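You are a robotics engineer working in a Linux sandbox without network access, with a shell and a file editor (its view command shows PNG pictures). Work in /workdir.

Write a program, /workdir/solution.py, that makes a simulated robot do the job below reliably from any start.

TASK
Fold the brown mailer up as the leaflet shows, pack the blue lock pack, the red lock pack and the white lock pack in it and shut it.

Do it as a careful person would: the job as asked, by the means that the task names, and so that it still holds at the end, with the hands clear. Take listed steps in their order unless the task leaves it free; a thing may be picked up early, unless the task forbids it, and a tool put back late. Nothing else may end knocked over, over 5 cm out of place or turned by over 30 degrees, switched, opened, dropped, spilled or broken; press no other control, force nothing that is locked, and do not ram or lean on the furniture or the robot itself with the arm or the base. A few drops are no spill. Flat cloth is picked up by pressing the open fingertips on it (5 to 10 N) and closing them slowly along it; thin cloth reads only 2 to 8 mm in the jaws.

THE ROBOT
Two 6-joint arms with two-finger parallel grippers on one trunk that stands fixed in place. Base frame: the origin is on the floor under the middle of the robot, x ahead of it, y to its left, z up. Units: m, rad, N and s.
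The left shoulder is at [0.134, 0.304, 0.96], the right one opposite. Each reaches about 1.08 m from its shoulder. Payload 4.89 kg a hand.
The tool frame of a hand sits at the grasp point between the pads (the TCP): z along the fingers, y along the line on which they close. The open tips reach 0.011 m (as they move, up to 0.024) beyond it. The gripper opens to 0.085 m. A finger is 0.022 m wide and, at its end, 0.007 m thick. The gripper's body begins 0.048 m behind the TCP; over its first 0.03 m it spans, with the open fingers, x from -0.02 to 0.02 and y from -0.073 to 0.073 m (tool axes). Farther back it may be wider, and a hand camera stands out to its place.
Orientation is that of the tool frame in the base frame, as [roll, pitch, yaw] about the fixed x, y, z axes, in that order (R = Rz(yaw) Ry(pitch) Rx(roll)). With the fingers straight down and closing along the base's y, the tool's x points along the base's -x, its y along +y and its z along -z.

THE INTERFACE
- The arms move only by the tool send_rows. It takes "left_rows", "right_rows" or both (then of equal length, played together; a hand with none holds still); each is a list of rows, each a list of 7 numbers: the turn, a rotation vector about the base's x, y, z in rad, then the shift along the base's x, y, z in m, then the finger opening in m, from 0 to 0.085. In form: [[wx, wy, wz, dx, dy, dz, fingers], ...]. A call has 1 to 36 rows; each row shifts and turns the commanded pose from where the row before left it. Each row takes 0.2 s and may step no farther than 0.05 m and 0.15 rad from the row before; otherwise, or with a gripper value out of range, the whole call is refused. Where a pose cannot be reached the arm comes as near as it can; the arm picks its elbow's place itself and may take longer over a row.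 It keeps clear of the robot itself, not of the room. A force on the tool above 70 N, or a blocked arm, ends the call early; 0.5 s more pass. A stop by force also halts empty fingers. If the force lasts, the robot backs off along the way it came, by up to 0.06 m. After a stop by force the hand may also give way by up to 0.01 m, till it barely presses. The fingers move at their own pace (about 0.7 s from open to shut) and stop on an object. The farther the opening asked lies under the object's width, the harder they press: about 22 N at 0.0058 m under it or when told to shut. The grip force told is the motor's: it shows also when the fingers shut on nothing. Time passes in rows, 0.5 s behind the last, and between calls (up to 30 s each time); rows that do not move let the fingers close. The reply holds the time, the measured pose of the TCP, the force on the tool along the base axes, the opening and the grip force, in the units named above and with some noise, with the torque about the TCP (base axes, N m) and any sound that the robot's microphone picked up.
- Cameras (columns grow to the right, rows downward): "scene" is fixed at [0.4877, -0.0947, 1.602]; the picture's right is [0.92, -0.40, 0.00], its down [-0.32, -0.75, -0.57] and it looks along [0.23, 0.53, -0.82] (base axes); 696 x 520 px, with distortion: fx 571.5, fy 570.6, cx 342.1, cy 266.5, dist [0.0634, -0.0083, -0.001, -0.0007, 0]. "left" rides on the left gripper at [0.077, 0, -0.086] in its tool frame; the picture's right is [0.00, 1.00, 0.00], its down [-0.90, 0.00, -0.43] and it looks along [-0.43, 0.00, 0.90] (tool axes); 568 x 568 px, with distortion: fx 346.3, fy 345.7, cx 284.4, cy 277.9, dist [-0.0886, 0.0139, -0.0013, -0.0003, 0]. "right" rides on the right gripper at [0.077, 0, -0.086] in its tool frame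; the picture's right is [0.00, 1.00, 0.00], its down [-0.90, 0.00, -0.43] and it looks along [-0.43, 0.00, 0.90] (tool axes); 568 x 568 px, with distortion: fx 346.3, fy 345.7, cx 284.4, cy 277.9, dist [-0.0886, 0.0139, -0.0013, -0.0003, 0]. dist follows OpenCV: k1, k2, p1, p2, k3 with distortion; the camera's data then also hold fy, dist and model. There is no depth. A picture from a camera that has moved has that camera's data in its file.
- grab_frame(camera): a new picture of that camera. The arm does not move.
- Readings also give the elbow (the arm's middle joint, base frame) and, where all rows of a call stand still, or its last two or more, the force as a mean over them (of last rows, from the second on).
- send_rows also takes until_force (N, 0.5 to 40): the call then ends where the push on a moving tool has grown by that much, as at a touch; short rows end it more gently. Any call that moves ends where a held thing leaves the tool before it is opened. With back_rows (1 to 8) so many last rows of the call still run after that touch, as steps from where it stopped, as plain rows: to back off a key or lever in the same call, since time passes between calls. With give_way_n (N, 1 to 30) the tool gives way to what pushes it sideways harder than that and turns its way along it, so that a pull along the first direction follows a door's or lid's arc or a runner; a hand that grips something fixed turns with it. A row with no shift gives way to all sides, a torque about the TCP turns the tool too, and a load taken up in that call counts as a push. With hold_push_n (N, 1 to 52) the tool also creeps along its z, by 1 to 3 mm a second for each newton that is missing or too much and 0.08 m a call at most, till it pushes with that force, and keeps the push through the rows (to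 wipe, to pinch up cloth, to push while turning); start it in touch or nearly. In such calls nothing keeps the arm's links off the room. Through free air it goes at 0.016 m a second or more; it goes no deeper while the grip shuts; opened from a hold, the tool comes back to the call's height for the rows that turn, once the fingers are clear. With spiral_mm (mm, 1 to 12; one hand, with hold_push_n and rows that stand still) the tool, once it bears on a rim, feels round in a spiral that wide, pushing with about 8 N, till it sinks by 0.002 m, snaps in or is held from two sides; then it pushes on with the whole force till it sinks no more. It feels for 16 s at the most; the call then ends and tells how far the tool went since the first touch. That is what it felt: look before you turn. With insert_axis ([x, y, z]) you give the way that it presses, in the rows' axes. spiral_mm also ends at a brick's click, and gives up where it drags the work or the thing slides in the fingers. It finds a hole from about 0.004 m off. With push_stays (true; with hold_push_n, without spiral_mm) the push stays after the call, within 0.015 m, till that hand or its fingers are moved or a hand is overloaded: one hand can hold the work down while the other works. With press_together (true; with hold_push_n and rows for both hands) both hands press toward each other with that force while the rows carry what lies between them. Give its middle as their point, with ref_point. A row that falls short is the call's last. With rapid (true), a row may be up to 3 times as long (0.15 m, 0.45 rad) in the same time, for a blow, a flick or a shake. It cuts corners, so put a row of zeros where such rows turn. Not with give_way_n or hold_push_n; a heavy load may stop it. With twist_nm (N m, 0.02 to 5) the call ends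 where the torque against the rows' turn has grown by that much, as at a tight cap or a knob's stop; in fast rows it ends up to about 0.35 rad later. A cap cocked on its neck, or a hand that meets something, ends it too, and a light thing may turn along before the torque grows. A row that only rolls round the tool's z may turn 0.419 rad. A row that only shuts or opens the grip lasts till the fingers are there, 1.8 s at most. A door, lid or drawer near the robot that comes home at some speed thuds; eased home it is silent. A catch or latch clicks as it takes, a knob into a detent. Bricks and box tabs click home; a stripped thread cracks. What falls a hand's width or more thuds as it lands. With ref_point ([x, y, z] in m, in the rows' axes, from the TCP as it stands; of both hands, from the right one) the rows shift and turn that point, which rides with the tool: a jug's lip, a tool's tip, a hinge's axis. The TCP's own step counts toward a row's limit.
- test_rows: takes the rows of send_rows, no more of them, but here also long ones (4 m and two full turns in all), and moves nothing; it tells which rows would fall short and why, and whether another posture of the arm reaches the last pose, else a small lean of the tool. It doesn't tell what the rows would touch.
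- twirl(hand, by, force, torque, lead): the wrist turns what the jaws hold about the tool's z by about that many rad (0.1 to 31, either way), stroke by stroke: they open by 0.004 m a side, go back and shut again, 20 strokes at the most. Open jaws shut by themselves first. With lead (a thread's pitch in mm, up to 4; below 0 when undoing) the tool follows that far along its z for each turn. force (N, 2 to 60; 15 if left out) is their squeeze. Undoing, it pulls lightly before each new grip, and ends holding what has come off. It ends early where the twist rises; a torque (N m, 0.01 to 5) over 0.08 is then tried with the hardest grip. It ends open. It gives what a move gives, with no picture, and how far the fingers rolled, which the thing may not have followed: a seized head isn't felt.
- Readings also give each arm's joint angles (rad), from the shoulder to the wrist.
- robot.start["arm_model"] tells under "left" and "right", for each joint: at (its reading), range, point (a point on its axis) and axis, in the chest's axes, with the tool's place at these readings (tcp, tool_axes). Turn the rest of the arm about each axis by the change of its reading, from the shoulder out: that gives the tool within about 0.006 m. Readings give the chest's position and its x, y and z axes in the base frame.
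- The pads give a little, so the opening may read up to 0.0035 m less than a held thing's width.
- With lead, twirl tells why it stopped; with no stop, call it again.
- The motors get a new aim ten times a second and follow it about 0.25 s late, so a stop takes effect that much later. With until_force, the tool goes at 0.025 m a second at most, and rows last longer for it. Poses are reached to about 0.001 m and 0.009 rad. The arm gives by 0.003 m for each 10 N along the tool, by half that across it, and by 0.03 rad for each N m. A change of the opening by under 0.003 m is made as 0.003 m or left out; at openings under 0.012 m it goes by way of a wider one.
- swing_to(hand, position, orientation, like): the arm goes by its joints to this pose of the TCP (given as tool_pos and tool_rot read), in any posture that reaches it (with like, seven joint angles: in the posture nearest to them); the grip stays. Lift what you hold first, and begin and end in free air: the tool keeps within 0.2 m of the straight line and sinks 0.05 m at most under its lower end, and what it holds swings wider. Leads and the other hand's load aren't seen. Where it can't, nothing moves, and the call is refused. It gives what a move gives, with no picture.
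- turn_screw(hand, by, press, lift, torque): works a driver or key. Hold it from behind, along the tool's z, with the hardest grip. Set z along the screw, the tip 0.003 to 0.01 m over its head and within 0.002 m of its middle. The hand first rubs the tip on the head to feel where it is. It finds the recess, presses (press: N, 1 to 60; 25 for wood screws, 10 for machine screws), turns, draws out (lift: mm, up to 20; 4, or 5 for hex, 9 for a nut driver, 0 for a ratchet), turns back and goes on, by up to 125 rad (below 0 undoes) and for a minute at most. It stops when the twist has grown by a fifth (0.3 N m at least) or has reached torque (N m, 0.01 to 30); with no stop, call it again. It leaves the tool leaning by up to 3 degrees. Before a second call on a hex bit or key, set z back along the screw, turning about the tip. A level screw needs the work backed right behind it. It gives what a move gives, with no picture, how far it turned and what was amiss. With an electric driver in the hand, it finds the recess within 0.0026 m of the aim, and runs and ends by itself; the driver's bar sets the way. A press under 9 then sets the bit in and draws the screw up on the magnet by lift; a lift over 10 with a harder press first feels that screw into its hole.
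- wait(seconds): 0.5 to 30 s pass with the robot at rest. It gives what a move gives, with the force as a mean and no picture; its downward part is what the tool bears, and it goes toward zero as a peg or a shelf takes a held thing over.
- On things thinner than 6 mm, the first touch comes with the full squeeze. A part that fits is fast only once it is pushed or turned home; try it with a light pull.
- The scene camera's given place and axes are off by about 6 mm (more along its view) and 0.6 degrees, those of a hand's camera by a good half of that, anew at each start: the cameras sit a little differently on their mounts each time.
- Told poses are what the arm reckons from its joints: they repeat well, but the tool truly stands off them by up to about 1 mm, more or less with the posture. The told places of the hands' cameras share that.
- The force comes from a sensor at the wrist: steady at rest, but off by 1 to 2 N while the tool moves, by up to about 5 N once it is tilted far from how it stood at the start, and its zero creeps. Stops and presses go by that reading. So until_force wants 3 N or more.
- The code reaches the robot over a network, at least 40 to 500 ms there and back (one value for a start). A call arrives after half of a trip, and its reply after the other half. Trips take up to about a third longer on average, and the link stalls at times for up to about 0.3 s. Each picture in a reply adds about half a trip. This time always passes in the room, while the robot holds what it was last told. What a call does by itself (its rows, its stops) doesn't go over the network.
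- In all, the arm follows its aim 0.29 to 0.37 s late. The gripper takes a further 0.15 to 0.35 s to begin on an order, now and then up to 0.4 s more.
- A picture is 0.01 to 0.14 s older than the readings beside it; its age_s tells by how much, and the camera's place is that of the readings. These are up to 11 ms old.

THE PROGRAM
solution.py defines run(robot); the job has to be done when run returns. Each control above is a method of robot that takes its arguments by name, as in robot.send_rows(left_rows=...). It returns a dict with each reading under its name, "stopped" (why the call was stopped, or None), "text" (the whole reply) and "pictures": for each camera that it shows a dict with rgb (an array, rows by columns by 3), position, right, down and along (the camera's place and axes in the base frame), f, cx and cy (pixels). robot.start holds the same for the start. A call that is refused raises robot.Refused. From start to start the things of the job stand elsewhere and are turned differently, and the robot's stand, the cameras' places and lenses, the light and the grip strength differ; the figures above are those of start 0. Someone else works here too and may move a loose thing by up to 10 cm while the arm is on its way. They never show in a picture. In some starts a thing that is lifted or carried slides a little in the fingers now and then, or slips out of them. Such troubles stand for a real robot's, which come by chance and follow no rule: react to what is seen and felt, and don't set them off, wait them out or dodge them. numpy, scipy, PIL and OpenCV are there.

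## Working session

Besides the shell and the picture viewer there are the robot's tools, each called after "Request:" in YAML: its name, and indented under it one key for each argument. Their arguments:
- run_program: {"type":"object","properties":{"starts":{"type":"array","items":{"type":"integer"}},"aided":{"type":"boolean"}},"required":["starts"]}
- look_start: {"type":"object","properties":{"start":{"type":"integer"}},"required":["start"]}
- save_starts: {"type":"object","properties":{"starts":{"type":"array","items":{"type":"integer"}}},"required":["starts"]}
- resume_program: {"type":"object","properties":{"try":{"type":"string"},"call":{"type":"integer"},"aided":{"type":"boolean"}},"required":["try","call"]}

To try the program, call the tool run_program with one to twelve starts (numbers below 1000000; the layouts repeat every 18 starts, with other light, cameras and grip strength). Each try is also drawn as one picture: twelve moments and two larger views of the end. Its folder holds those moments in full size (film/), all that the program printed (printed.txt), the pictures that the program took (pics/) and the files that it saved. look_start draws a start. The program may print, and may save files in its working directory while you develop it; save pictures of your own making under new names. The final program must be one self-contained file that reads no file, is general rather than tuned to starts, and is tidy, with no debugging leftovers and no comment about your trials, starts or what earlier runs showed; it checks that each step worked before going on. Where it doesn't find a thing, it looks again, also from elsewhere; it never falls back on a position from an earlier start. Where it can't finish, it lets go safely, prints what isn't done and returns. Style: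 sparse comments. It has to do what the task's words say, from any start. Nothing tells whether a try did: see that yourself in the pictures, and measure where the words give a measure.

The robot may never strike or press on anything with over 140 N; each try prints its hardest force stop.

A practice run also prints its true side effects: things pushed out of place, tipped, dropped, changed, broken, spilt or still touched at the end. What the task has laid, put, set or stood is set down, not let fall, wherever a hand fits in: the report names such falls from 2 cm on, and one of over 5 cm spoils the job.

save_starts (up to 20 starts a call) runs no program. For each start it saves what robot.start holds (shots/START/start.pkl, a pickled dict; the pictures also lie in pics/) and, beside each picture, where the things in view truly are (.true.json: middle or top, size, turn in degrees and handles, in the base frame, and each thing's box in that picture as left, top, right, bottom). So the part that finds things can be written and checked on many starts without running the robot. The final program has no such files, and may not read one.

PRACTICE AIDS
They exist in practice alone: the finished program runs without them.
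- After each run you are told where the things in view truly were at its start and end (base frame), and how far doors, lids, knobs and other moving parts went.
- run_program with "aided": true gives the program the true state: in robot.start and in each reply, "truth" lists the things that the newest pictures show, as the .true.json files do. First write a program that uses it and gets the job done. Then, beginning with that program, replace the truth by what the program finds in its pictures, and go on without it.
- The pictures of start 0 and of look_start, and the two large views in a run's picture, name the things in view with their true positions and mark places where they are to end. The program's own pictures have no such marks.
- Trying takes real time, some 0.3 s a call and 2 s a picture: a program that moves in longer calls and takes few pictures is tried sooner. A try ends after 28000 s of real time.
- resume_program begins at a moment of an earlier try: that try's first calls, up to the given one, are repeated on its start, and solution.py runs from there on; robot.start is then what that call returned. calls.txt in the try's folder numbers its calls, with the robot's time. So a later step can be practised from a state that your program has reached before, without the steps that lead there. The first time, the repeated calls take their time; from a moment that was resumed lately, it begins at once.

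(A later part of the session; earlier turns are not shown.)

View /tmp/m.png

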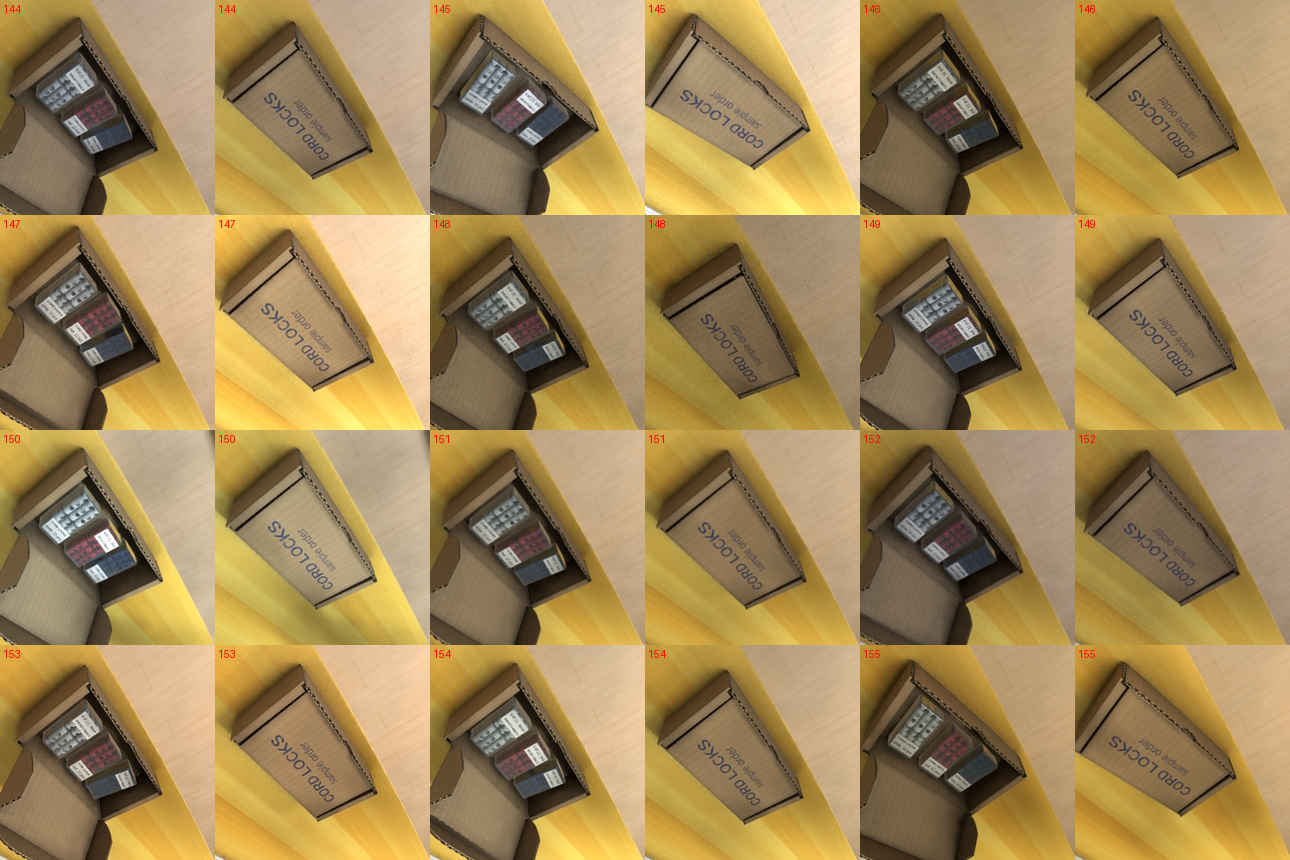

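Request:
run_program:
  starts: [156,157,158,159,160,161,40213,77777,123457,500008,731204,987656]

```text
start 156: the program ran to its end; ended at 1113 s after 467 calls; force stops 0; side effects: none; picture: runs/062_start156/film.png
truly, at the start (base frame, m): brown mailer middle [0.813, 0.315, 0.741], turned 84.0 degrees; blue lock pack middle [0.748, 0.558, 0.751], turned -107.0 degrees; brown mailer inside top [0.809, 0.315, 0.743], turned 84.0 degrees; red lock pack middle [0.635, 0.147, 0.751], turned -152.0 degrees; white lock pack middle [0.738, 0.069, 0.751], turned 35.0 degrees; black rotor middle [0.667, -0.035, 0.749], turned -78.0 degrees; brown mailer tuck flap middle [0.611, 0.335, 0.741], turned to -0.0 degrees (shut 90.0, open 0.0); white baffle ring middle [0.677, -0.17, 0.746], turned -90.0 degrees; brown mailer left lid wing middle [0.666, 0.235, 0.741], turned to 0.0 degrees (shut 90.0, open 0.0); brown mailer right lid wing middle [0.684, 0.421, 0.741], turned to 0.0 degrees (shut 90.0, open 0.0); round metal liner middle [0.797, -0.045, 0.748], turned -90.0 degrees; brown mailer lid middle [0.676, 0.328, 0.741], turned to -0.0 degrees (shut 90.0, open 0.0); brown mailer left back ear middle [0.735, 0.217, 0.741], turned to 0.0 degrees (shut 90.0, open 0.0); brown mailer left inner wall middle [0.797, 0.151, 0.741], turned to 0.0 degrees (shut 90.0, open 0.0); brown mailer left wall top middle [0.8, 0.176, 0.741], turned to 0.0 degrees (shut 90.0, open 0.0); brown mailer left outer wall middle [0.803, 0.203, 0.741], turned to -0.0 degrees (shut 90.0, open 0.0)
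truly, at the end (base frame, m): brown mailer middle [0.636, 0.315, 0.741], turned -91.0 degrees; brown mailer right wall top middle [0.635, 0.23, 0.788], turned to 93.9 degrees (shut 90.0, open 0.0); brown mailer left wall top middle [0.638, 0.4, 0.788], turned to 94.5 degrees (shut 90.0, open 0.0); brown mailer lid middle [0.637, 0.315, 0.786], turned to 91.5 degrees (shut 90.0, open 0.0); brown mailer left lid wing middle [0.639, 0.39, 0.77], turned to 95.1 degrees (shut 90.0, open 0.0); brown mailer right lid wing middle [0.636, 0.24, 0.77], turned to 97.0 degrees (shut 90.0, open 0.0); brown mailer right inner wall middle [0.635, 0.233, 0.765], turned to 85.2 degrees (shut 90.0, open 0.0); brown mailer left inner wall middle [0.638, 0.396, 0.765], turned to 84.6 degrees (shut 90.0, open 0.0); brown mailer right outer wall middle [0.634, 0.226, 0.765], turned to 89.4 degrees (shut 90.0, open 0.0); brown mailer left outer wall middle [0.639, 0.403, 0.765], turned to 89.4 degrees (shut 90.0, open 0.0); brown mailer left front ear middle [0.611, 0.4, 0.764], turned to 89.4 degrees (shut 90.0, open 0.0); brown mailer right front ear middle [0.607, 0.23, 0.764], turned to 89.6 degrees (shut 90.0, open 0.0); brown mailer front wall middle [0.59, 0.316, 0.765], turned to 89.3 degrees (shut 90.0, open 0.0); brown mailer tuck flap middle [0.593, 0.316, 0.764], turned to 87.9 degrees (shut 90.0, open 0.0); brown mailer back wall middle [0.682, 0.314, 0.765], turned to 91.2 degrees (shut 90.0, open 0.0); black rotor middle [0.667, -0.035, 0.749], turned -78.0 degrees
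truly, parts that move: brown mailer tuck flap turns from 90 (shut) to 0 (open) degrees: -0 at the start, -1.1 to 113.5 on the way, 87.9 at the end; brown mailer left lid wing turns from 90 (shut) to 0 (open) degrees: 0 at the start, 0 to 161.8 on the way, 95.1 at the end; brown mailer right lid wing turns from 90 (shut) to 0 (open) degrees: 0 at the start, 0 to 164.9 on the way, 97 at the end; brown mailer lid turns from 90 (shut) to 0 (open) degrees: -0 at the start, -44.6 to 91.5 on the way, 91.5 at the end; brown mailer left back ear turns from 90 (shut) to 0 (open) degrees: 0 at the start, -65.3 to 158.7 on the way, 89.3 at the end; brown mailer left inner wall turns from 90 (shut) to 0 (open) degrees: 0 at the start, 0 to 100 on the way, 84.6 at the end; brown mailer left wall top turns from 90 (shut) to 0 (open) degrees: 0 at the start, 0 to 99.5 on the way, 94.5 at the end; brown mailer left outer wall turns from 90 (shut) to 0 (open) degrees: -0 at the start, -0.2 to 90.6 on the way, 89.4 at the end
The mailer is folded, packed and shut.

start 157: the program ran to its end; ended at 1233 s after 511 calls; force stops 0; side effects: none; picture: runs/062_start157/film.png
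truly, at the start (base frame, m): brown mailer middle [0.84, -0.271, 0.741], turned 22.0 degrees; blue lock pack middle [1.009, -0.033, 0.751], turned 115.0 degrees; brown mailer inside top [0.838, -0.268, 0.743], turned 22.0 degrees; red lock pack middle [0.596, -0.307, 0.751], turned 130.0 degrees; white lock pack middle [0.737, -0.522, 0.751], turned -144.0 degrees; clear drum middle [0.521, -0.649, 0.78], turned -135.0 degrees; round metal liner middle [0.602, -0.525, 0.748], turned -135.0 degrees; white baffle ring middle [0.429, -0.528, 0.746], turned -135.0 degrees; black rotor middle [0.518, -0.426, 0.749], turned -123.0 degrees; spring separator base middle [0.392, -0.774, 0.815], turned -135.0 degrees; brown mailer left inner wall middle [0.687, -0.333, 0.741], turned to 0.0 degrees (shut 90.0, open 0.0); brown mailer tuck flap middle [0.764, -0.083, 0.741], turned to -0.0 degrees (shut 90.0, open 0.0); brown mailer left wall top middle [0.711, -0.323, 0.741], turned to 0.0 degrees (shut 90.0, open 0.0); brown mailer left front ear middle [0.768, -0.374, 0.741], turned to -0.0 degrees (shut 90.0, open 0.0); brown mailer left lid wing middle [0.701, -0.177, 0.741], turned to 0.0 degrees (shut 90.0, open 0.0); brown mailer left outer wall middle [0.736, -0.313, 0.741], turned to -0.0 degrees (shut 90.0, open 0.0)
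truly, at the end (base frame, m): brown mailer middle [0.729, -0.193, 0.741], turned -123.0 degrees; brown mailer inside top [0.733, -0.196, 0.743], turned -123.0 degrees; brown mailer left wall top middle [0.776, -0.122, 0.788], turned to 93.7 degrees (shut 90.0, open 0.0); brown mailer right wall top middle [0.683, -0.265, 0.788], turned to 93.8 degrees (shut 90.0, open 0.0); brown mailer lid middle [0.73, -0.194, 0.786], turned to 91.5 degrees (shut 90.0, open 0.0); brown mailer left lid wing middle [0.771, -0.13, 0.77], turned to 93.5 degrees (shut 90.0, open 0.0); brown mailer right lid wing middle [0.689, -0.257, 0.77], turned to 96.1 degrees (shut 90.0, open 0.0); brown mailer left outer wall middle [0.777, -0.119, 0.765], turned to 89.4 degrees (shut 90.0, open 0.0); brown mailer left inner wall middle [0.774, -0.125, 0.765], turned to 85.4 degrees (shut 90.0, open 0.0); brown mailer right front ear middle [0.66, -0.25, 0.764], turned to 89.4 degrees (shut 90.0, open 0.0); brown mailer right inner wall middle [0.685, -0.262, 0.765], turned to 85.3 degrees (shut 90.0, open 0.0); brown mailer right outer wall middle [0.681, -0.268, 0.765], turned to 89.4 degrees (shut 90.0, open 0.0); brown mailer front wall middle [0.69, -0.168, 0.765], turned to 89.3 degrees (shut 90.0, open 0.0); brown mailer tuck flap middle [0.693, -0.17, 0.764], turned to 87.9 degrees (shut 90.0, open 0.0); brown mailer back wall middle [0.768, -0.218, 0.765], turned to 91.1 degrees (shut 90.0, open 0.0); black rotor middle [0.518, -0.426, 0.749], turned -123.0 degrees
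truly, parts that move: brown mailer left inner wall turns from 90 (shut) to 0 (open) degrees: 0 at the start, 0 to 108.6 on the way, 85.4 at the end; brown mailer tuck flap turns from 90 (shut) to 0 (open) degrees: -0 at the start, -1.3 to 121.8 on the way, 87.9 at the end; brown mailer left wall top turns from 90 (shut) to 0 (open) degrees: 0 at the start, 0 to 99.4 on the way, 93.7 at the end; brown mailer left front ear turns from 90 (shut) to 0 (open) degrees: -0 at the start, -60.9 to 154.9 on the way, 89.3 at the end; brown mailer left lid wing turns from 90 (shut) to 0 (open) degrees: 0 at the start, 0 to 159.2 on the way, 93.5 at the end; brown mailer left outer wall turns from 90 (shut) to 0 (open) degrees: -0 at the start, -0.1 to 90.7 on the way, 89.4 at the end; brown mailer left back ear turns from 90 (shut) to 0 (open) degrees: 0 at the start, -72.2 to 161.4 on the way, 89.3 at the end; brown mailer right lid wing turns from 90 (shut) to 0 (open) degrees: 0 at the start, 0 to 162.5 on the way, 96.1 at the end
pack the white lock pack: the right hand was stopped: stopped in row 2 (right hand): the held thing left the tool; the commanded pose is now the measured one
The mailer is folded, packed and shut.

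start 158: the program ran to its end; ended at 1224 s after 504 calls; force stops 0; side effects: none; picture: runs/062_start158/film.png
truly, at the start (base frame, m): brown mailer middle [0.789, -0.205, 0.741], turned -125.0 degrees; blue lock pack middle [1.004, -0.103, 0.751], turned 36.0 degrees; brown mailer inside top [0.792, -0.207, 0.743], turned -125.0 degrees; red lock pack middle [0.552, -0.335, 0.751], turned -66.0 degrees; white lock pack middle [0.692, -0.456, 0.751], turned 51.0 degrees; brown mailer right inner wall middle [0.695, -0.34, 0.741], turned to 0.0 degrees (shut 90.0, open 0.0); black rotor middle [0.447, -0.496, 0.749], turned -123.0 degrees; brown mailer right wall top middle [0.709, -0.319, 0.741], turned to 0.0 degrees (shut 90.0, open 0.0); round metal liner middle [0.532, -0.595, 0.748], turned -135.0 degrees; brown mailer right front ear middle [0.673, -0.252, 0.741], turned to -0.0 degrees (shut 90.0, open 0.0); brown mailer right outer wall middle [0.725, -0.297, 0.741], turned to -0.0 degrees (shut 90.0, open 0.0); brown mailer right back ear middle [0.785, -0.33, 0.741], turned to 0.0 degrees (shut 90.0, open 0.0); brown mailer left front ear middle [0.792, -0.08, 0.741], turned to -0.0 degrees (shut 90.0, open 0.0); white baffle ring middle [0.358, -0.599, 0.746], turned -135.0 degrees; brown mailer right lid wing middle [0.85, -0.361, 0.741], turned to 0.0 degrees (shut 90.0, open 0.0); brown mailer front wall middle [0.732, -0.165, 0.741], turned to 0.0 degrees (shut 90.0, open 0.0)
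truly, at the end (base frame, m): brown mailer middle [0.724, -0.198, 0.741], turned -123.0 degrees; brown mailer inside top [0.727, -0.2, 0.743], turned -123.0 degrees; brown mailer left wall top middle [0.77, -0.126, 0.788], turned to 94.3 degrees (shut 90.0, open 0.0); brown mailer right wall top middle [0.678, -0.27, 0.788], turned to 94.0 degrees (shut 90.0, open 0.0); brown mailer lid middle [0.724, -0.198, 0.786], turned to 91.5 degrees (shut 90.0, open 0.0); brown mailer left lid wing middle [0.765, -0.135, 0.77], turned to 95.2 degrees (shut 90.0, open 0.0); brown mailer right lid wing middle [0.684, -0.262, 0.77], turned to 96.5 degrees (shut 90.0, open 0.0); brown mailer left outer wall middle [0.772, -0.124, 0.765], turned to 89.4 degrees (shut 90.0, open 0.0); brown mailer left inner wall middle [0.768, -0.13, 0.765], turned to 84.8 degrees (shut 90.0, open 0.0); brown mailer right front ear middle [0.655, -0.255, 0.764], turned to 89.4 degrees (shut 90.0, open 0.0); brown mailer right inner wall middle [0.68, -0.266, 0.765], turned to 85.1 degrees (shut 90.0, open 0.0); brown mailer right outer wall middle [0.676, -0.272, 0.765], turned to 89.4 degrees (shut 90.0, open 0.0); brown mailer front wall middle [0.685, -0.173, 0.765], turned to 89.3 degrees (shut 90.0, open 0.0); brown mailer tuck flap middle [0.687, -0.175, 0.764], turned to 87.9 degrees (shut 90.0, open 0.0); brown mailer back wall middle [0.763, -0.223, 0.765], turned to 91.2 degrees (shut 90.0, open 0.0); black rotor middle [0.447, -0.496, 0.749], turned -123.0 degrees
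truly, parts that move: brown mailer right inner wall turns from 90 (shut) to 0 (open) degrees: 0 at the start, 0 to 109.5 on the way, 85.1 at the end; brown mailer right wall top turns from 90 (shut) to 0 (open) degrees: 0 at the start, 0 to 94.1 on the way, 94 at the end; brown mailer right front ear turns from 90 (shut) to 0 (open) degrees: -0 at the start, -57.8 to 162.2 on the way, 89.4 at the end; brown mailer right outer wall turns from 90 (shut) to 0 (open) degrees: -0 at the start, -0 to 92 on the way, 89.4 at the end; brown mailer right back ear turns from 90 (shut) to 0 (open) degrees: 0 at the start, -71.1 to 159.4 on the way, 89.4 at the end; brown mailer left front ear turns from 90 (shut) to 0 (open) degrees: -0 at the start, -57.8 to 155.1 on the way, 89.3 at the end; brown mailer right lid wing turns from 90 (shut) to 0 (open) degrees: 0 at the start, 0 to 164.2 on the way, 96.5 at the end; brown mailer front wall turns from 90 (shut) to 0 (open) degrees: 0 at the start, 0 to 154.5 on the way, 89.3 at the end
move the blue pack out of the way: the blue pack is out of reach
The mailer is folded, packed and shut.

start 159: the program ran to its end; ended at 1174 s after 452 calls; force stops 0; side effects: none; picture: runs/062_start159/film.png
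truly, at the start (base frame, m): brown mailer middle [0.691, 0.405, 0.741], turned -89.0 degrees; blue lock pack middle [0.782, 0.668, 0.751], turned 137.0 degrees; brown mailer inside top [0.695, 0.405, 0.743], turned -89.0 degrees; red lock pack middle [0.793, 0.066, 0.751], turned -29.0 degrees; white lock pack middle [0.859, 0.17, 0.751], turned -157.0 degrees; black rotor middle [0.667, -0.035, 0.749], turned -78.0 degrees; white baffle ring middle [0.677, -0.17, 0.746], turned -90.0 degrees; brown mailer right inner wall middle [0.695, 0.24, 0.741], turned to 0.0 degrees (shut 90.0, open 0.0); round metal liner middle [0.797, -0.045, 0.748], turned -90.0 degrees; brown mailer left front ear middle [0.62, 0.508, 0.741], turned to -0.0 degrees (shut 90.0, open 0.0); brown mailer front wall middle [0.622, 0.403, 0.741], turned to 0.0 degrees (shut 90.0, open 0.0); brown mailer right wall top middle [0.695, 0.266, 0.741], turned to 0.0 degrees (shut 90.0, open 0.0); brown mailer right front ear middle [0.625, 0.299, 0.741], turned to -0.0 degrees (shut 90.0, open 0.0); brown mailer right outer wall middle [0.694, 0.293, 0.741], turned to -0.0 degrees (shut 90.0, open 0.0); brown mailer left outer wall middle [0.689, 0.517, 0.741], turned to -0.0 degrees (shut 90.0, open 0.0); clear drum middle [0.827, -0.19, 0.78], turned -90.0 degrees
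truly, at the end (base frame, m): brown mailer middle [0.634, 0.364, 0.741], turned -89.0 degrees; brown mailer right wall top middle [0.635, 0.279, 0.788], turned to 93.9 degrees (shut 90.0, open 0.0); brown mailer left wall top middle [0.633, 0.449, 0.788], turned to 94.5 degrees (shut 90.0, open 0.0); brown mailer lid middle [0.635, 0.364, 0.786], turned to 91.5 degrees (shut 90.0, open 0.0); brown mailer left lid wing middle [0.634, 0.438, 0.77], turned to 99.6 degrees (shut 90.0, open 0.0); brown mailer right lid wing middle [0.636, 0.289, 0.77], turned to 95.3 degrees (shut 90.0, open 0.0); brown mailer right inner wall middle [0.635, 0.283, 0.765], turned to 85.2 degrees (shut 90.0, open 0.0); brown mailer left inner wall middle [0.633, 0.445, 0.765], turned to 84.6 degrees (shut 90.0, open 0.0); brown mailer right outer wall middle [0.635, 0.276, 0.765], turned to 89.4 degrees (shut 90.0, open 0.0); brown mailer left outer wall middle [0.633, 0.453, 0.765], turned to 89.4 degrees (shut 90.0, open 0.0); brown mailer right front ear middle [0.608, 0.279, 0.764], turned to 89.5 degrees (shut 90.0, open 0.0); brown mailer left front ear middle [0.606, 0.449, 0.764], turned to 89.3 degrees (shut 90.0, open 0.0); brown mailer front wall middle [0.587, 0.363, 0.765], turned to 89.3 degrees (shut 90.0, open 0.0); brown mailer tuck flap middle [0.59, 0.363, 0.764], turned to 87.9 degrees (shut 90.0, open 0.0); brown mailer back wall middle [0.68, 0.365, 0.765], turned to 91.2 degrees (shut 90.0, open 0.0); black rotor middle [0.667, -0.035, 0.749], turned -78.0 degrees
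truly, parts that move: brown mailer right inner wall turns from 90 (shut) to 0 (open) degrees: 0 at the start, 0 to 109.7 on the way, 85.2 at the end; brown mailer left front ear turns from 90 (shut) to 0 (open) degrees: -0 at the start, -59.3 to 159.4 on the way, 89.3 at the end; brown mailer front wall turns from 90 (shut) to 0 (open) degrees: 0 at the start, 0 to 154.6 on the way, 89.3 at the end; brown mailer right wall top turns from 90 (shut) to 0 (open) degrees: 0 at the start, 0 to 97.2 on the way, 93.9 at the end; brown mailer right front ear turns from 90 (shut) to 0 (open) degrees: -0 at the start, -59.3 to 158.6 on the way, 89.5 at the end; brown mailer right outer wall turns from 90 (shut) to 0 (open) degrees: -0 at the start, -0 to 91 on the way, 89.4 at the end; brown mailer left outer wall turns from 90 (shut) to 0 (open) degrees: -0 at the start, -0.1 to 90.7 on the way, 89.4 at the end; brown mailer right back ear turns from 90 (shut) to 0 (open) degrees: 0 at the start, -68 to 158.5 on the way, 89.3 at the end
pack the blue lock pack: the blue pack is not in the fingers
The mailer is folded, packed and shut.

start 160: the program ran to its end; ended at 1290 s after 483 calls; force stops 0; side effects: none; picture: runs/062_start160/film.png
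truly, at the start (base frame, m): brown mailer middle [0.716, -0.356, 0.741], turned -60.0 degrees; blue lock pack middle [0.837, -0.091, 0.751], turned 100.0 degrees; brown mailer inside top [0.72, -0.354, 0.743], turned -60.0 degrees; red lock pack middle [0.852, -0.619, 0.751], turned 21.0 degrees; white lock pack middle [0.663, -0.603, 0.751], turned -175.0 degrees; brown mailer left inner wall middle [0.634, -0.213, 0.741], turned to 0.0 degrees (shut 90.0, open 0.0); steel press lever middle [0.649, 0.083, 0.755], turned -172.0 degrees; brown mailer front wall middle [0.656, -0.39, 0.741], turned to 0.0 degrees (shut 90.0, open 0.0); brown mailer left wall top middle [0.647, -0.235, 0.741], turned to 0.0 degrees (shut 90.0, open 0.0); pivot pin middle [0.729, 0.033, 0.77], turned 90.0 degrees; brown mailer right front ear middle [0.709, -0.481, 0.741], turned to -0.0 degrees (shut 90.0, open 0.0); brown mailer left front ear middle [0.605, -0.299, 0.741], turned to -0.0 degrees (shut 90.0, open 0.0); brown mailer left outer wall middle [0.66, -0.258, 0.741], turned to -0.0 degrees (shut 90.0, open 0.0); black thumb nut middle [0.733, 0.1, 0.766], turned 90.0 degrees; red lever ball middle [0.782, 0.03, 0.773], turned 90.0 degrees; brown mailer left back ear middle [0.724, -0.231, 0.741], turned to 0.0 degrees (shut 90.0, open 0.0)
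truly, at the end (base frame, m): brown mailer middle [0.638, -0.357, 0.741], turned -92.0 degrees; brown mailer right wall top middle [0.635, -0.443, 0.788], turned to 94.6 degrees (shut 90.0, open 0.0); brown mailer left wall top middle [0.64, -0.272, 0.788], turned to 94.0 degrees (shut 90.0, open 0.0); brown mailer lid middle [0.638, -0.357, 0.786], turned to 91.5 degrees (shut 90.0, open 0.0); brown mailer left lid wing middle [0.641, -0.282, 0.77], turned to 94.7 degrees (shut 90.0, open 0.0); brown mailer right lid wing middle [0.636, -0.432, 0.77], turned to 99.0 degrees (shut 90.0, open 0.0); brown mailer left inner wall middle [0.64, -0.276, 0.765], turned to 85.1 degrees (shut 90.0, open 0.0); brown mailer right inner wall middle [0.635, -0.439, 0.765], turned to 84.5 degrees (shut 90.0, open 0.0); brown mailer right outer wall middle [0.635, -0.446, 0.765], turned to 89.4 degrees (shut 90.0, open 0.0); brown mailer left outer wall middle [0.641, -0.269, 0.765], turned to 89.4 degrees (shut 90.0, open 0.0); brown mailer left front ear middle [0.613, -0.272, 0.764], turned to 89.5 degrees (shut 90.0, open 0.0); brown mailer right front ear middle [0.608, -0.442, 0.764], turned to 89.4 degrees (shut 90.0, open 0.0); brown mailer front wall middle [0.591, -0.356, 0.765], turned to 89.3 degrees (shut 90.0, open 0.0); brown mailer tuck flap middle [0.594, -0.356, 0.764], turned to 87.9 degrees (shut 90.0, open 0.0); brown mailer back wall middle [0.684, -0.359, 0.765], turned to 91.2 degrees (shut 90.0, open 0.0); pivot pin middle [0.729, 0.033, 0.77], turned 90.0 degrees
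truly, parts that move: brown mailer left inner wall turns from 90 (shut) to 0 (open) degrees: 0 at the start, 0 to 109.1 on the way, 85.1 at the end; brown mailer front wall turns from 90 (shut) to 0 (open) degrees: 0 at the start, 0 to 154 on the way, 89.3 at the end; brown mailer left wall top turns from 90 (shut) to 0 (open) degrees: 0 at the start, 0 to 99.3 on the way, 94 at the end; brown mailer right front ear turns from 90 (shut) to 0 (open) degrees: -0 at the start, -56.4 to 159.8 on the way, 89.4 at the end; brown mailer left front ear turns from 90 (shut) to 0 (open) degrees: -0 at the start, -56.4 to 158.5 on the way, 89.5 at the end; brown mailer left outer wall turns from 90 (shut) to 0 (open) degrees: -0 at the start, -0 to 90.7 on the way, 89.4 at the end; brown mailer left back ear turns from 90 (shut) to 0 (open) degrees: 0 at the start, -64.7 to 159.7 on the way, 89.5 at the end; brown mailer left lid wing turns from 90 (shut) to 0 (open) degrees: 0 at the start, 0 to 160.3 on the way, 94.7 at the end
pack the red lock pack: the right hand was stopped on its way: stopped in row 12 (right hand): the held thing left the tool; the commanded pose is now the measured one
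The mailer is folded, packed and shut.

start 161: the program ran to its end; ended at 1139 s after 448 calls; force stops 0; side effects: none; picture: runs/062_start161/film.png
truly, at the start (base frame, m): brown mailer middle [0.68, 0.409, 0.741], turned -117.0 degrees; blue lock pack middle [0.815, 0.626, 0.751], turned -42.0 degrees; brown mailer inside top [0.684, 0.408, 0.743], turned -117.0 degrees; red lock pack middle [0.74, 0.155, 0.751], turned -113.0 degrees; white lock pack middle [0.838, 0.147, 0.751], turned 96.0 degrees; brown mailer left front ear middle [0.666, 0.534, 0.741], turned to -0.0 degrees (shut 90.0, open 0.0); brown mailer front wall middle [0.618, 0.441, 0.741], turned to 0.0 degrees (shut 90.0, open 0.0); brown mailer left outer wall middle [0.731, 0.509, 0.741], turned to -0.0 degrees (shut 90.0, open 0.0); brown mailer right front ear middle [0.572, 0.347, 0.741], turned to -0.0 degrees (shut 90.0, open 0.0); brown mailer left wall top middle [0.743, 0.533, 0.741], turned to 0.0 degrees (shut 90.0, open 0.0); brown mailer left inner wall middle [0.755, 0.557, 0.741], turned to 0.0 degrees (shut 90.0, open 0.0); brown mailer right outer wall middle [0.63, 0.309, 0.741], turned to -0.0 degrees (shut 90.0, open 0.0); brown mailer left back ear middle [0.789, 0.472, 0.741], turned to 0.0 degrees (shut 90.0, open 0.0); brown mailer back wall middle [0.743, 0.378, 0.741], turned to -0.0 degrees (shut 90.0, open 0.0); brown mailer right wall top middle [0.618, 0.285, 0.741], turned to 0.0 degrees (shut 90.0, open 0.0); brown mailer right inner wall middle [0.606, 0.262, 0.741], turned to 0.0 degrees (shut 90.0, open 0.0)
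truly, at the end (base frame, m): brown mailer middle [0.634, 0.371, 0.741], turned -85.0 degrees; brown mailer left wall top middle [0.626, 0.456, 0.788], turned to 94.6 degrees (shut 90.0, open 0.0); brown mailer right wall top middle [0.642, 0.286, 0.788], turned to 93.9 degrees (shut 90.0, open 0.0); brown mailer lid middle [0.635, 0.371, 0.786], turned to 91.5 degrees (shut 90.0, open 0.0); brown mailer left lid wing middle [0.628, 0.446, 0.77], turned to 95.6 degrees (shut 90.0, open 0.0); brown mailer right lid wing middle [0.642, 0.296, 0.77], turned to 96.3 degrees (shut 90.0, open 0.0); brown mailer left outer wall middle [0.626, 0.459, 0.765], turned to 89.4 degrees (shut 90.0, open 0.0); brown mailer left inner wall middle [0.627, 0.452, 0.765], turned to 84.5 degrees (shut 90.0, open 0.0); brown mailer right front ear middle [0.615, 0.284, 0.764], turned to 89.4 degrees (shut 90.0, open 0.0); brown mailer right inner wall middle [0.642, 0.29, 0.765], turned to 85.3 degrees (shut 90.0, open 0.0); brown mailer right outer wall middle [0.643, 0.283, 0.765], turned to 89.4 degrees (shut 90.0, open 0.0); brown mailer left front ear middle [0.599, 0.453, 0.764], turned to 89.4 degrees (shut 90.0, open 0.0); brown mailer front wall middle [0.588, 0.367, 0.765], turned to 89.3 degrees (shut 90.0, open 0.0); brown mailer tuck flap middle [0.591, 0.367, 0.764], turned to 87.9 degrees (shut 90.0, open 0.0); brown mailer back wall middle [0.68, 0.375, 0.765], turned to 91.2 degrees (shut 90.0, open 0.0); black rotor middle [0.667, 0.015, 0.749], turned -78.0 degrees
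truly, parts that move: brown mailer left front ear turns from 90 (shut) to 0 (open) degrees: -0 at the start, -69.9 to 157.1 on the way, 89.4 at the end; brown mailer front wall turns from 90 (shut) to 0 (open) degrees: 0 at the start, 0 to 157.9 on the way, 89.3 at the end; brown mailer left outer wall turns from 90 (shut) to 0 (open) degrees: -0 at the start, -0.1 to 90.6 on the way, 89.4 at the end; brown mailer right front ear turns from 90 (shut) to 0 (open) degrees: -0 at the start, -69.9 to 157.9 on the way, 89.4 at the end; brown mailer left wall top turns from 90 (shut) to 0 (open) degrees: 0 at the start, 0 to 99.3 on the way, 94.6 at the end; brown mailer left inner wall turns from 90 (shut) to 0 (open) degrees: 0 at the start, 0 to 99.9 on the way, 84.5 at the end; brown mailer right outer wall turns from 90 (shut) to 0 (open) degrees: -0 at the start, -0 to 90.8 on the way, 89.4 at the end; brown mailer left back ear turns from 90 (shut) to 0 (open) degrees: 0 at the start, -64.5 to 158.7 on the way, 89.4 at the end
The mailer is folded, packed and shut.

start 40213: the program ran to its end; ended at 1353 s after 506 calls; force stops 0; side effects: none; picture: runs/062_start40213/film.png
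truly, at the start (base frame, m): brown mailer middle [0.859, -0.258, 0.741], turned 45.0 degrees; blue lock pack middle [1.023, -0.069, 0.751], turned 84.0 degrees; brown mailer inside top [0.856, -0.255, 0.743], turned 45.0 degrees; red lock pack middle [0.593, -0.337, 0.751], turned -80.0 degrees; white lock pack middle [0.616, -0.461, 0.751], turned -163.0 degrees; black rotor middle [0.447, -0.496, 0.749], turned -123.0 degrees; round metal liner middle [0.532, -0.595, 0.748], turned -135.0 degrees; brown mailer left inner wall middle [0.742, -0.374, 0.741], turned to 0.0 degrees (shut 90.0, open 0.0); brown mailer left wall top middle [0.761, -0.356, 0.741], turned to -0.0 degrees (shut 90.0, open 0.0); brown mailer left back ear middle [0.737, -0.283, 0.741], turned to 0.0 degrees (shut 90.0, open 0.0); brown mailer left lid wing middle [0.695, -0.225, 0.741], turned to 0.0 degrees (shut 90.0, open 0.0); brown mailer left outer wall middle [0.78, -0.337, 0.741], turned to -0.0 degrees (shut 90.0, open 0.0); brown mailer tuck flap middle [0.717, -0.113, 0.741], turned to -0.0 degrees (shut 90.0, open 0.0); white baffle ring middle [0.359, -0.599, 0.746], turned -135.0 degrees; brown mailer left front ear middle [0.833, -0.38, 0.741], turned to -0.0 degrees (shut 90.0, open 0.0); brown mailer lid middle [0.762, -0.16, 0.741], turned to -0.0 degrees (shut 90.0, open 0.0)
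truly, at the end (base frame, m): brown mailer middle [0.732, -0.188, 0.741], turned -119.0 degrees; brown mailer inside top [0.735, -0.19, 0.743], turned -119.0 degrees; brown mailer left wall top middle [0.773, -0.113, 0.788], turned to 94.6 degrees (shut 90.0, open 0.0); brown mailer right wall top middle [0.691, -0.262, 0.788], turned to 94.0 degrees (shut 90.0, open 0.0); brown mailer lid middle [0.733, -0.188, 0.786], turned to 91.5 degrees (shut 90.0, open 0.0); brown mailer left lid wing middle [0.768, -0.123, 0.77], turned to 98.9 degrees (shut 90.0, open 0.0); brown mailer left outer wall middle [0.775, -0.11, 0.765], turned to 89.4 degrees (shut 90.0, open 0.0); brown mailer left inner wall middle [0.771, -0.116, 0.765], turned to 84.5 degrees (shut 90.0, open 0.0); brown mailer right lid wing middle [0.696, -0.255, 0.77], turned to 93.4 degrees (shut 90.0, open 0.0); brown mailer right front ear middle [0.667, -0.249, 0.764], turned to 89.4 degrees (shut 90.0, open 0.0); brown mailer right inner wall middle [0.693, -0.259, 0.765], turned to 85.1 degrees (shut 90.0, open 0.0); brown mailer right outer wall middle [0.689, -0.265, 0.765], turned to 89.4 degrees (shut 90.0, open 0.0); brown mailer front wall middle [0.691, -0.165, 0.765], turned to 89.3 degrees (shut 90.0, open 0.0); brown mailer tuck flap middle [0.694, -0.167, 0.764], turned to 87.9 degrees (shut 90.0, open 0.0); brown mailer back wall middle [0.772, -0.21, 0.765], turned to 91.1 degrees (shut 90.0, open 0.0); pivot pin middle [1.104, 0.073, 0.77], turned 45.0 degrees
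truly, parts that move: brown mailer left inner wall turns from 90 (shut) to 0 (open) degrees: 0 at the start, 0 to 108.5 on the way, 84.5 at the end; brown mailer left wall top turns from 90 (shut) to 0 (open) degrees: -0 at the start, -0 to 99.6 on the way, 94.6 at the end; brown mailer left back ear turns from 90 (shut) to 0 (open) degrees: 0 at the start, -66 to 158.6 on the way, 89.3 at the end; brown mailer left lid wing turns from 90 (shut) to 0 (open) degrees: 0 at the start, 0 to 166.7 on the way, 98.9 at the end; brown mailer left outer wall turns from 90 (shut) to 0 (open) degrees: -0 at the start, -0.2 to 90.6 on the way, 89.4 at the end; brown mailer tuck flap turns from 90 (shut) to 0 (open) degrees: -0 at the start, -1.2 to 114.7 on the way, 87.9 at the end; brown mailer left front ear turns from 90 (shut) to 0 (open) degrees: -0 at the start, -54.2 to 157 on the way, 89.4 at the end; brown mailer lid turns from 90 (shut) to 0 (open) degrees: -0 at the start, -44.6 to 91.5 on the way, 91.5 at the end
The mailer is folded, packed and shut.

start 77777: the program ran to its end; ended at 1086 s after 455 calls; force stops 0; side effects: none; picture: runs/062_start77777/film.png
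truly, at the start (base frame, m): brown mailer middle [0.68, 0.409, 0.741], turned -117.0 degrees; blue lock pack middle [0.815, 0.626, 0.751], turned -42.0 degrees; brown mailer inside top [0.684, 0.408, 0.743], turned -117.0 degrees; red lock pack middle [0.74, 0.155, 0.751], turned -113.0 degrees; white lock pack middle [0.838, 0.147, 0.751], turned 96.0 degrees; brown mailer left front ear middle [0.666, 0.534, 0.741], turned to -0.0 degrees (shut 90.0, open 0.0); brown mailer front wall middle [0.618, 0.441, 0.741], turned to 0.0 degrees (shut 90.0, open 0.0); brown mailer right front ear middle [0.572, 0.347, 0.741], turned to -0.0 degrees (shut 90.0, open 0.0); brown mailer left outer wall middle [0.731, 0.509, 0.741], turned to -0.0 degrees (shut 90.0, open 0.0); brown mailer left wall top middle [0.743, 0.533, 0.741], turned to 0.0 degrees (shut 90.0, open 0.0); brown mailer left inner wall middle [0.755, 0.557, 0.741], turned to 0.0 degrees (shut 90.0, open 0.0)
truly, at the end (base frame, m): brown mailer middle [0.639, 0.372, 0.741], turned -85.0 degrees; brown mailer inside top [0.643, 0.372, 0.743], turned -85.0 degrees; brown mailer left wall top middle [0.632, 0.457, 0.788], turned to 94.5 degrees (shut 90.0, open 0.0); brown mailer right wall top middle [0.647, 0.287, 0.788], turned to 93.9 degrees (shut 90.0, open 0.0); brown mailer lid middle [0.64, 0.372, 0.786], turned to 91.5 degrees (shut 90.0, open 0.0); brown mailer left lid wing middle [0.633, 0.447, 0.77], turned to 94.1 degrees (shut 90.0, open 0.0); brown mailer right lid wing middle [0.647, 0.296, 0.77], turned to 93.0 degrees (shut 90.0, open 0.0); brown mailer left inner wall middle [0.632, 0.453, 0.765], turned to 84.6 degrees (shut 90.0, open 0.0); brown mailer left outer wall middle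 [0.631, 0.46, 0.765], turned to 89.4 degrees (shut 90.0, open 0.0); brown mailer right inner wall middle [0.647, 0.291, 0.765], turned to 85.2 degrees (shut 90.0, open 0.0); brown mailer right front ear middle [0.62, 0.284, 0.764], turned to 89.4 degrees (shut 90.0, open 0.0); brown mailer right outer wall middle [0.647, 0.284, 0.765], turned to 89.4 degrees (shut 90.0, open 0.0); brown mailer left front ear middle [0.605, 0.454, 0.764], turned to 89.3 degrees (shut 90.0, open 0.0); brown mailer front wall middle [0.593, 0.367, 0.765], turned to 89.2 degrees (shut 90.0, open 0.0); brown mailer tuck flap middle [0.596, 0.368, 0.764], turned to 87.9 degrees (shut 90.0, open 0.0); brown mailer back wall middle [0.685, 0.376, 0.765], turned to 91.2 degrees (shut 90.0, open 0.0)
truly, parts that move: brown mailer left front ear turns from 90 (shut) to 0 (open) degrees: -0 at the start, -68.4 to 156.5 on the way, 89.3 at the end; brown mailer front wall turns from 90 (shut) to 0 (open) degrees: 0 at the start, 0 to 157.4 on the way, 89.2 at the end; brown mailer right front ear turns from 90 (shut) to 0 (open) degrees: -0 at the start, -68.4 to 158.6 on the way, 89.4 at the end; brown mailer left outer wall turns from 90 (shut) to 0 (open) degrees: -0 at the start, -0.1 to 90.7 on the way, 89.4 at the end; brown mailer left wall top turns from 90 (shut) to 0 (open) degrees: 0 at the start, 0 to 99.3 on the way, 94.5 at the end; brown mailer left inner wall turns from 90 (shut) to 0 (open) degrees: 0 at the start, 0 to 108.8 on the way, 84.6 at the end; brown mailer left back ear turns from 90 (shut) to 0 (open) degrees: 0 at the start, -67.4 to 161.3 on the way, 89.4 at the end; brown mailer back wall turns from 90 (shut) to 0 (open) degrees: -0 at the start, -0 to 157.2 on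 the way, 91.2 at the end
The mailer is folded, packed and shut.

start 123457: the program ran to its end; ended at 1221 s after 492 calls; force stops 0; side effects: none; picture: runs/062_start123457/film.png
truly, at the start (base frame, m): brown mailer middle [0.84, -0.271, 0.741], turned 22.0 degrees; blue lock pack middle [1.009, -0.033, 0.751], turned 115.0 degrees; brown mailer inside top [0.838, -0.268, 0.743], turned 22.0 degrees; red lock pack middle [0.596, -0.307, 0.751], turned 130.0 degrees; white lock pack middle [0.737, -0.522, 0.751], turned -144.0 degrees; round metal liner middle [0.602, -0.525, 0.748], turned -135.0 degrees; clear drum middle [0.521, -0.649, 0.78], turned -135.0 degrees; black rotor middle [0.518, -0.426, 0.749], turned -123.0 degrees; brown mailer left inner wall middle [0.687, -0.333, 0.741], turned to 0.0 degrees (shut 90.0, open 0.0); brown mailer left front ear middle [0.768, -0.374, 0.741], turned to -0.0 degrees (shut 90.0, open 0.0); brown mailer left wall top middle [0.711, -0.323, 0.741], turned to 0.0 degrees (shut 90.0, open 0.0); white baffle ring middle [0.429, -0.528, 0.746], turned -135.0 degrees; brown mailer left outer wall middle [0.736, -0.313, 0.741], turned to -0.0 degrees (shut 90.0, open 0.0); brown mailer tuck flap middle [0.764, -0.083, 0.741], turned to -0.0 degrees (shut 90.0, open 0.0); brown mailer left lid wing middle [0.701, -0.177, 0.741], turned to 0.0 degrees (shut 90.0, open 0.0); brown mailer left back ear middle [0.717, -0.247, 0.741], turned to 0.0 degrees (shut 90.0, open 0.0)
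truly, at the end (base frame, m): brown mailer middle [0.727, -0.192, 0.741], turned -120.0 degrees; brown mailer inside top [0.73, -0.194, 0.743], turned -120.0 degrees; brown mailer left wall top middle [0.77, -0.118, 0.788], turned to 93.5 degrees (shut 90.0, open 0.0); brown mailer right wall top middle [0.684, -0.266, 0.788], turned to 93.9 degrees (shut 90.0, open 0.0); brown mailer lid middle [0.727, -0.192, 0.786], turned to 91.5 degrees (shut 90.0, open 0.0); brown mailer left lid wing middle [0.765, -0.127, 0.77], turned to 93.3 degrees (shut 90.0, open 0.0); brown mailer left outer wall middle [0.771, -0.116, 0.765], turned to 89.4 degrees (shut 90.0, open 0.0); brown mailer left inner wall middle [0.768, -0.122, 0.765], turned to 85.6 degrees (shut 90.0, open 0.0); brown mailer right lid wing middle [0.69, -0.257, 0.77], turned to 97.1 degrees (shut 90.0, open 0.0); brown mailer right front ear middle [0.661, -0.252, 0.764], turned to 89.3 degrees (shut 90.0, open 0.0); brown mailer right inner wall middle [0.686, -0.263, 0.765], turned to 85.2 degrees (shut 90.0, open 0.0); brown mailer right outer wall middle [0.682, -0.269, 0.765], turned to 89.4 degrees (shut 90.0, open 0.0); brown mailer front wall middle [0.686, -0.169, 0.765], turned to 89.3 degrees (shut 90.0, open 0.0); brown mailer tuck flap middle [0.689, -0.17, 0.764], turned to 87.9 degrees (shut 90.0, open 0.0); brown mailer back wall middle [0.767, -0.215, 0.765], turned to 91.2 degrees (shut 90.0, open 0.0); black rotor middle [0.518, -0.426, 0.749], turned -123.0 degrees
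truly, parts that move: brown mailer left inner wall turns from 90 (shut) to 0 (open) degrees: 0 at the start, 0 to 109 on the way, 85.6 at the end; brown mailer left front ear turns from 90 (shut) to 0 (open) degrees: -0 at the start, -61.2 to 157 on the way, 89.4 at the end; brown mailer left wall top turns from 90 (shut) to 0 (open) degrees: 0 at the start, 0 to 99.5 on the way, 93.5 at the end; brown mailer left outer wall turns from 90 (shut) to 0 (open) degrees: -0 at the start, -0.2 to 90.7 on the way, 89.4 at the end; brown mailer tuck flap turns from 90 (shut) to 0 (open) degrees: -0 at the start, -1.4 to 112.2 on the way, 87.9 at the end; brown mailer left lid wing turns from 90 (shut) to 0 (open) degrees: 0 at the start, 0 to 164.9 on the way, 93.3 at the end; brown mailer left back ear turns from 90 (shut) to 0 (open) degrees: 0 at the start, -68.2 to 160.6 on the way, 89.3 at the end; brown mailer front wall turns from 90 (shut) to 0 (open) degrees: 0 at the start, 0 to 155.2 on the way, 89.3 at the end
The mailer is folded, packed and shut.

start 500008: the program ran to its end; ended at 1051 s after 449 calls; force stops 0; side effects: none; picture: runs/062_start500008/film.png
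truly, at the start (base frame, m): brown mailer middle [0.749, 0.363, 0.741], turned 129.0 degrees; blue lock pack middle [0.835, 0.676, 0.751], turned 10.0 degrees; brown mailer inside top [0.746, 0.361, 0.743], turned 129.0 degrees; red lock pack middle [0.79, 0.009, 0.751], turned 37.0 degrees; white lock pack middle [0.752, 0.118, 0.751], turned 116.0 degrees; brown mailer right inner wall middle [0.645, 0.492, 0.741], turned to 0.0 degrees (shut 90.0, open 0.0); brown mailer right wall top middle [0.662, 0.472, 0.741], turned to 0.0 degrees (shut 90.0, open 0.0); brown mailer right outer wall middle [0.679, 0.451, 0.741], turned to -0.0 degrees (shut 90.0, open 0.0); brown mailer right back ear middle [0.63, 0.402, 0.741], turned to 0.0 degrees (shut 90.0, open 0.0); brown mailer right front ear middle [0.737, 0.488, 0.741], turned to -0.0 degrees (shut 90.0, open 0.0); brown mailer right lid wing middle [0.582, 0.349, 0.741], turned to 0.0 degrees (shut 90.0, open 0.0); black rotor middle [0.667, -0.085, 0.749], turned -78.0 degrees; pivot pin middle [0.729, 0.782, 0.77], turned 90.0 degrees; brown mailer back wall middle [0.694, 0.319, 0.741], turned to -0.0 degrees (shut 90.0, open 0.0); steel press lever middle [0.649, 0.832, 0.755], turned -172.0 degrees; brown mailer front wall middle [0.803, 0.407, 0.741], turned to 0.0 degrees (shut 90.0, open 0.0)
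truly, at the end (base frame, m): brown mailer middle [0.635, 0.367, 0.741], turned -83.0 degrees; brown mailer inside top [0.639, 0.367, 0.743], turned -83.0 degrees; brown mailer left wall top middle [0.624, 0.451, 0.788], turned to 94.5 degrees (shut 90.0, open 0.0); brown mailer right wall top middle [0.646, 0.282, 0.788], turned to 93.8 degrees (shut 90.0, open 0.0); brown mailer lid middle [0.636, 0.367, 0.786], turned to 91.5 degrees (shut 90.0, open 0.0); brown mailer left lid wing middle [0.626, 0.441, 0.77], turned to 97.2 degrees (shut 90.0, open 0.0); brown mailer right lid wing middle [0.645, 0.292, 0.77], turned to 94.4 degrees (shut 90.0, open 0.0); brown mailer left outer wall middle [0.623, 0.455, 0.765], turned to 89.4 degrees (shut 90.0, open 0.0); brown mailer left inner wall middle [0.624, 0.448, 0.765], turned to 84.7 degrees (shut 90.0, open 0.0); brown mailer right front ear middle [0.619, 0.279, 0.764], turned to 89.4 degrees (shut 90.0, open 0.0); brown mailer right inner wall middle [0.645, 0.286, 0.765], turned to 85.3 degrees (shut 90.0, open 0.0); brown mailer right outer wall middle [0.646, 0.279, 0.765], turned to 89.4 degrees (shut 90.0, open 0.0); brown mailer left front ear middle [0.597, 0.448, 0.764], turned to 89.3 degrees (shut 90.0, open 0.0); brown mailer front wall middle [0.589, 0.361, 0.765], turned to 89.3 degrees (shut 90.0, open 0.0); brown mailer tuck flap middle [0.592, 0.361, 0.764], turned to 87.9 degrees (shut 90.0, open 0.0); brown mailer back wall middle [0.681, 0.373, 0.765], turned to 91.1 degrees (shut 90.0, open 0.0)
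truly, parts that move: brown mailer right inner wall turns from 90 (shut) to 0 (open) degrees: 0 at the start, 0 to 109.4 on the way, 85.3 at the end; brown mailer right wall top turns from 90 (shut) to 0 (open) degrees: 0 at the start, 0 to 94 on the way, 93.8 at the end; brown mailer right outer wall turns from 90 (shut) to 0 (open) degrees: -0 at the start, -0 to 91.9 on the way, 89.4 at the end; brown mailer right back ear turns from 90 (shut) to 0 (open) degrees: 0 at the start, -58.3 to 158.9 on the way, 89.4 at the end; brown mailer right front ear turns from 90 (shut) to 0 (open) degrees: -0 at the start, -57.9 to 160.2 on the way, 89.4 at the end; brown mailer right lid wing turns from 90 (shut) to 0 (open) degrees: 0 at the start, 0 to 159.8 on the way, 94.4 at the end; brown mailer back wall turns from 90 (shut) to 0 (open) degrees: -0 at the start, -0 to 154.3 on the way, 91.1 at the end; brown mailer front wall turns from 90 (shut) to 0 (open) degrees: 0 at the start, 0 to 154.2 on the way, 89.3 at the end
The mailer is folded, packed and shut.

start 731204: the program ran to its end; ended at 1174 s after 452 calls; force stops 0; side effects: none; picture: runs/062_start731204/film.png
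truly, at the start (base frame, m): brown mailer middle [0.698, 0.365, 0.741], turned -62.0 degrees; blue lock pack middle [0.77, 0.621, 0.751], turned -116.0 degrees; brown mailer inside top [0.702, 0.367, 0.743], turned -62.0 degrees; red lock pack middle [0.677, 0.097, 0.751], turned 90.0 degrees; white lock pack middle [0.846, 0.156, 0.751], turned -170.0 degrees; black rotor middle [0.667, 0.015, 0.749], turned -78.0 degrees; white baffle ring middle [0.677, -0.12, 0.746], turned -90.0 degrees; round metal liner middle [0.797, 0.005, 0.748], turned -90.0 degrees; brown mailer right front ear middle [0.688, 0.24, 0.741], turned to -0.0 degrees (shut 90.0, open 0.0); brown mailer right inner wall middle [0.776, 0.22, 0.741], turned to 0.0 degrees (shut 90.0, open 0.0); brown mailer right wall top middle [0.764, 0.243, 0.741], turned to 0.0 degrees (shut 90.0, open 0.0); clear drum middle [0.827, -0.14, 0.78], turned -90.0 degrees; brown mailer right outer wall middle [0.751, 0.266, 0.741], turned to -0.0 degrees (shut 90.0, open 0.0); brown mailer front wall middle [0.637, 0.332, 0.741], turned to 0.0 degrees (shut 90.0, open 0.0); brown mailer left front ear middle [0.588, 0.424, 0.741], turned to -0.0 degrees (shut 90.0, open 0.0); brown mailer left inner wall middle [0.62, 0.51, 0.741], turned to 0.0 degrees (shut 90.0, open 0.0)
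truly, at the end (base frame, m): brown mailer middle [0.639, 0.369, 0.741], turned -83.0 degrees; brown mailer left wall top middle [0.629, 0.453, 0.788], turned to 94.5 degrees (shut 90.0, open 0.0); brown mailer right wall top middle [0.649, 0.284, 0.788], turned to 93.7 degrees (shut 90.0, open 0.0); brown mailer left lid wing middle [0.631, 0.443, 0.77], turned to 97.9 degrees (shut 90.0, open 0.0); brown mailer lid middle [0.64, 0.369, 0.786], turned to 91.5 degrees (shut 90.0, open 0.0); brown mailer right lid wing middle [0.649, 0.294, 0.77], turned to 94.3 degrees (shut 90.0, open 0.0); brown mailer left inner wall middle [0.629, 0.45, 0.765], turned to 84.6 degrees (shut 90.0, open 0.0); brown mailer left outer wall middle [0.629, 0.457, 0.765], turned to 89.4 degrees (shut 90.0, open 0.0); brown mailer right front ear middle [0.622, 0.281, 0.764], turned to 89.5 degrees (shut 90.0, open 0.0); brown mailer right inner wall middle [0.649, 0.288, 0.765], turned to 85.4 degrees (shut 90.0, open 0.0); brown mailer right outer wall middle [0.649, 0.281, 0.765], turned to 89.4 degrees (shut 90.0, open 0.0); brown mailer left front ear middle [0.602, 0.45, 0.764], turned to 89.4 degrees (shut 90.0, open 0.0); brown mailer front wall middle [0.593, 0.363, 0.765], turned to 89.3 degrees (shut 90.0, open 0.0); brown mailer tuck flap middle [0.596, 0.363, 0.764], turned to 87.9 degrees (shut 90.0, open 0.0); brown mailer back wall middle [0.685, 0.374, 0.765], turned to 91.2 degrees (shut 90.0, open 0.0); black rotor middle [0.667, 0.015, 0.749], turned -78.0 degrees
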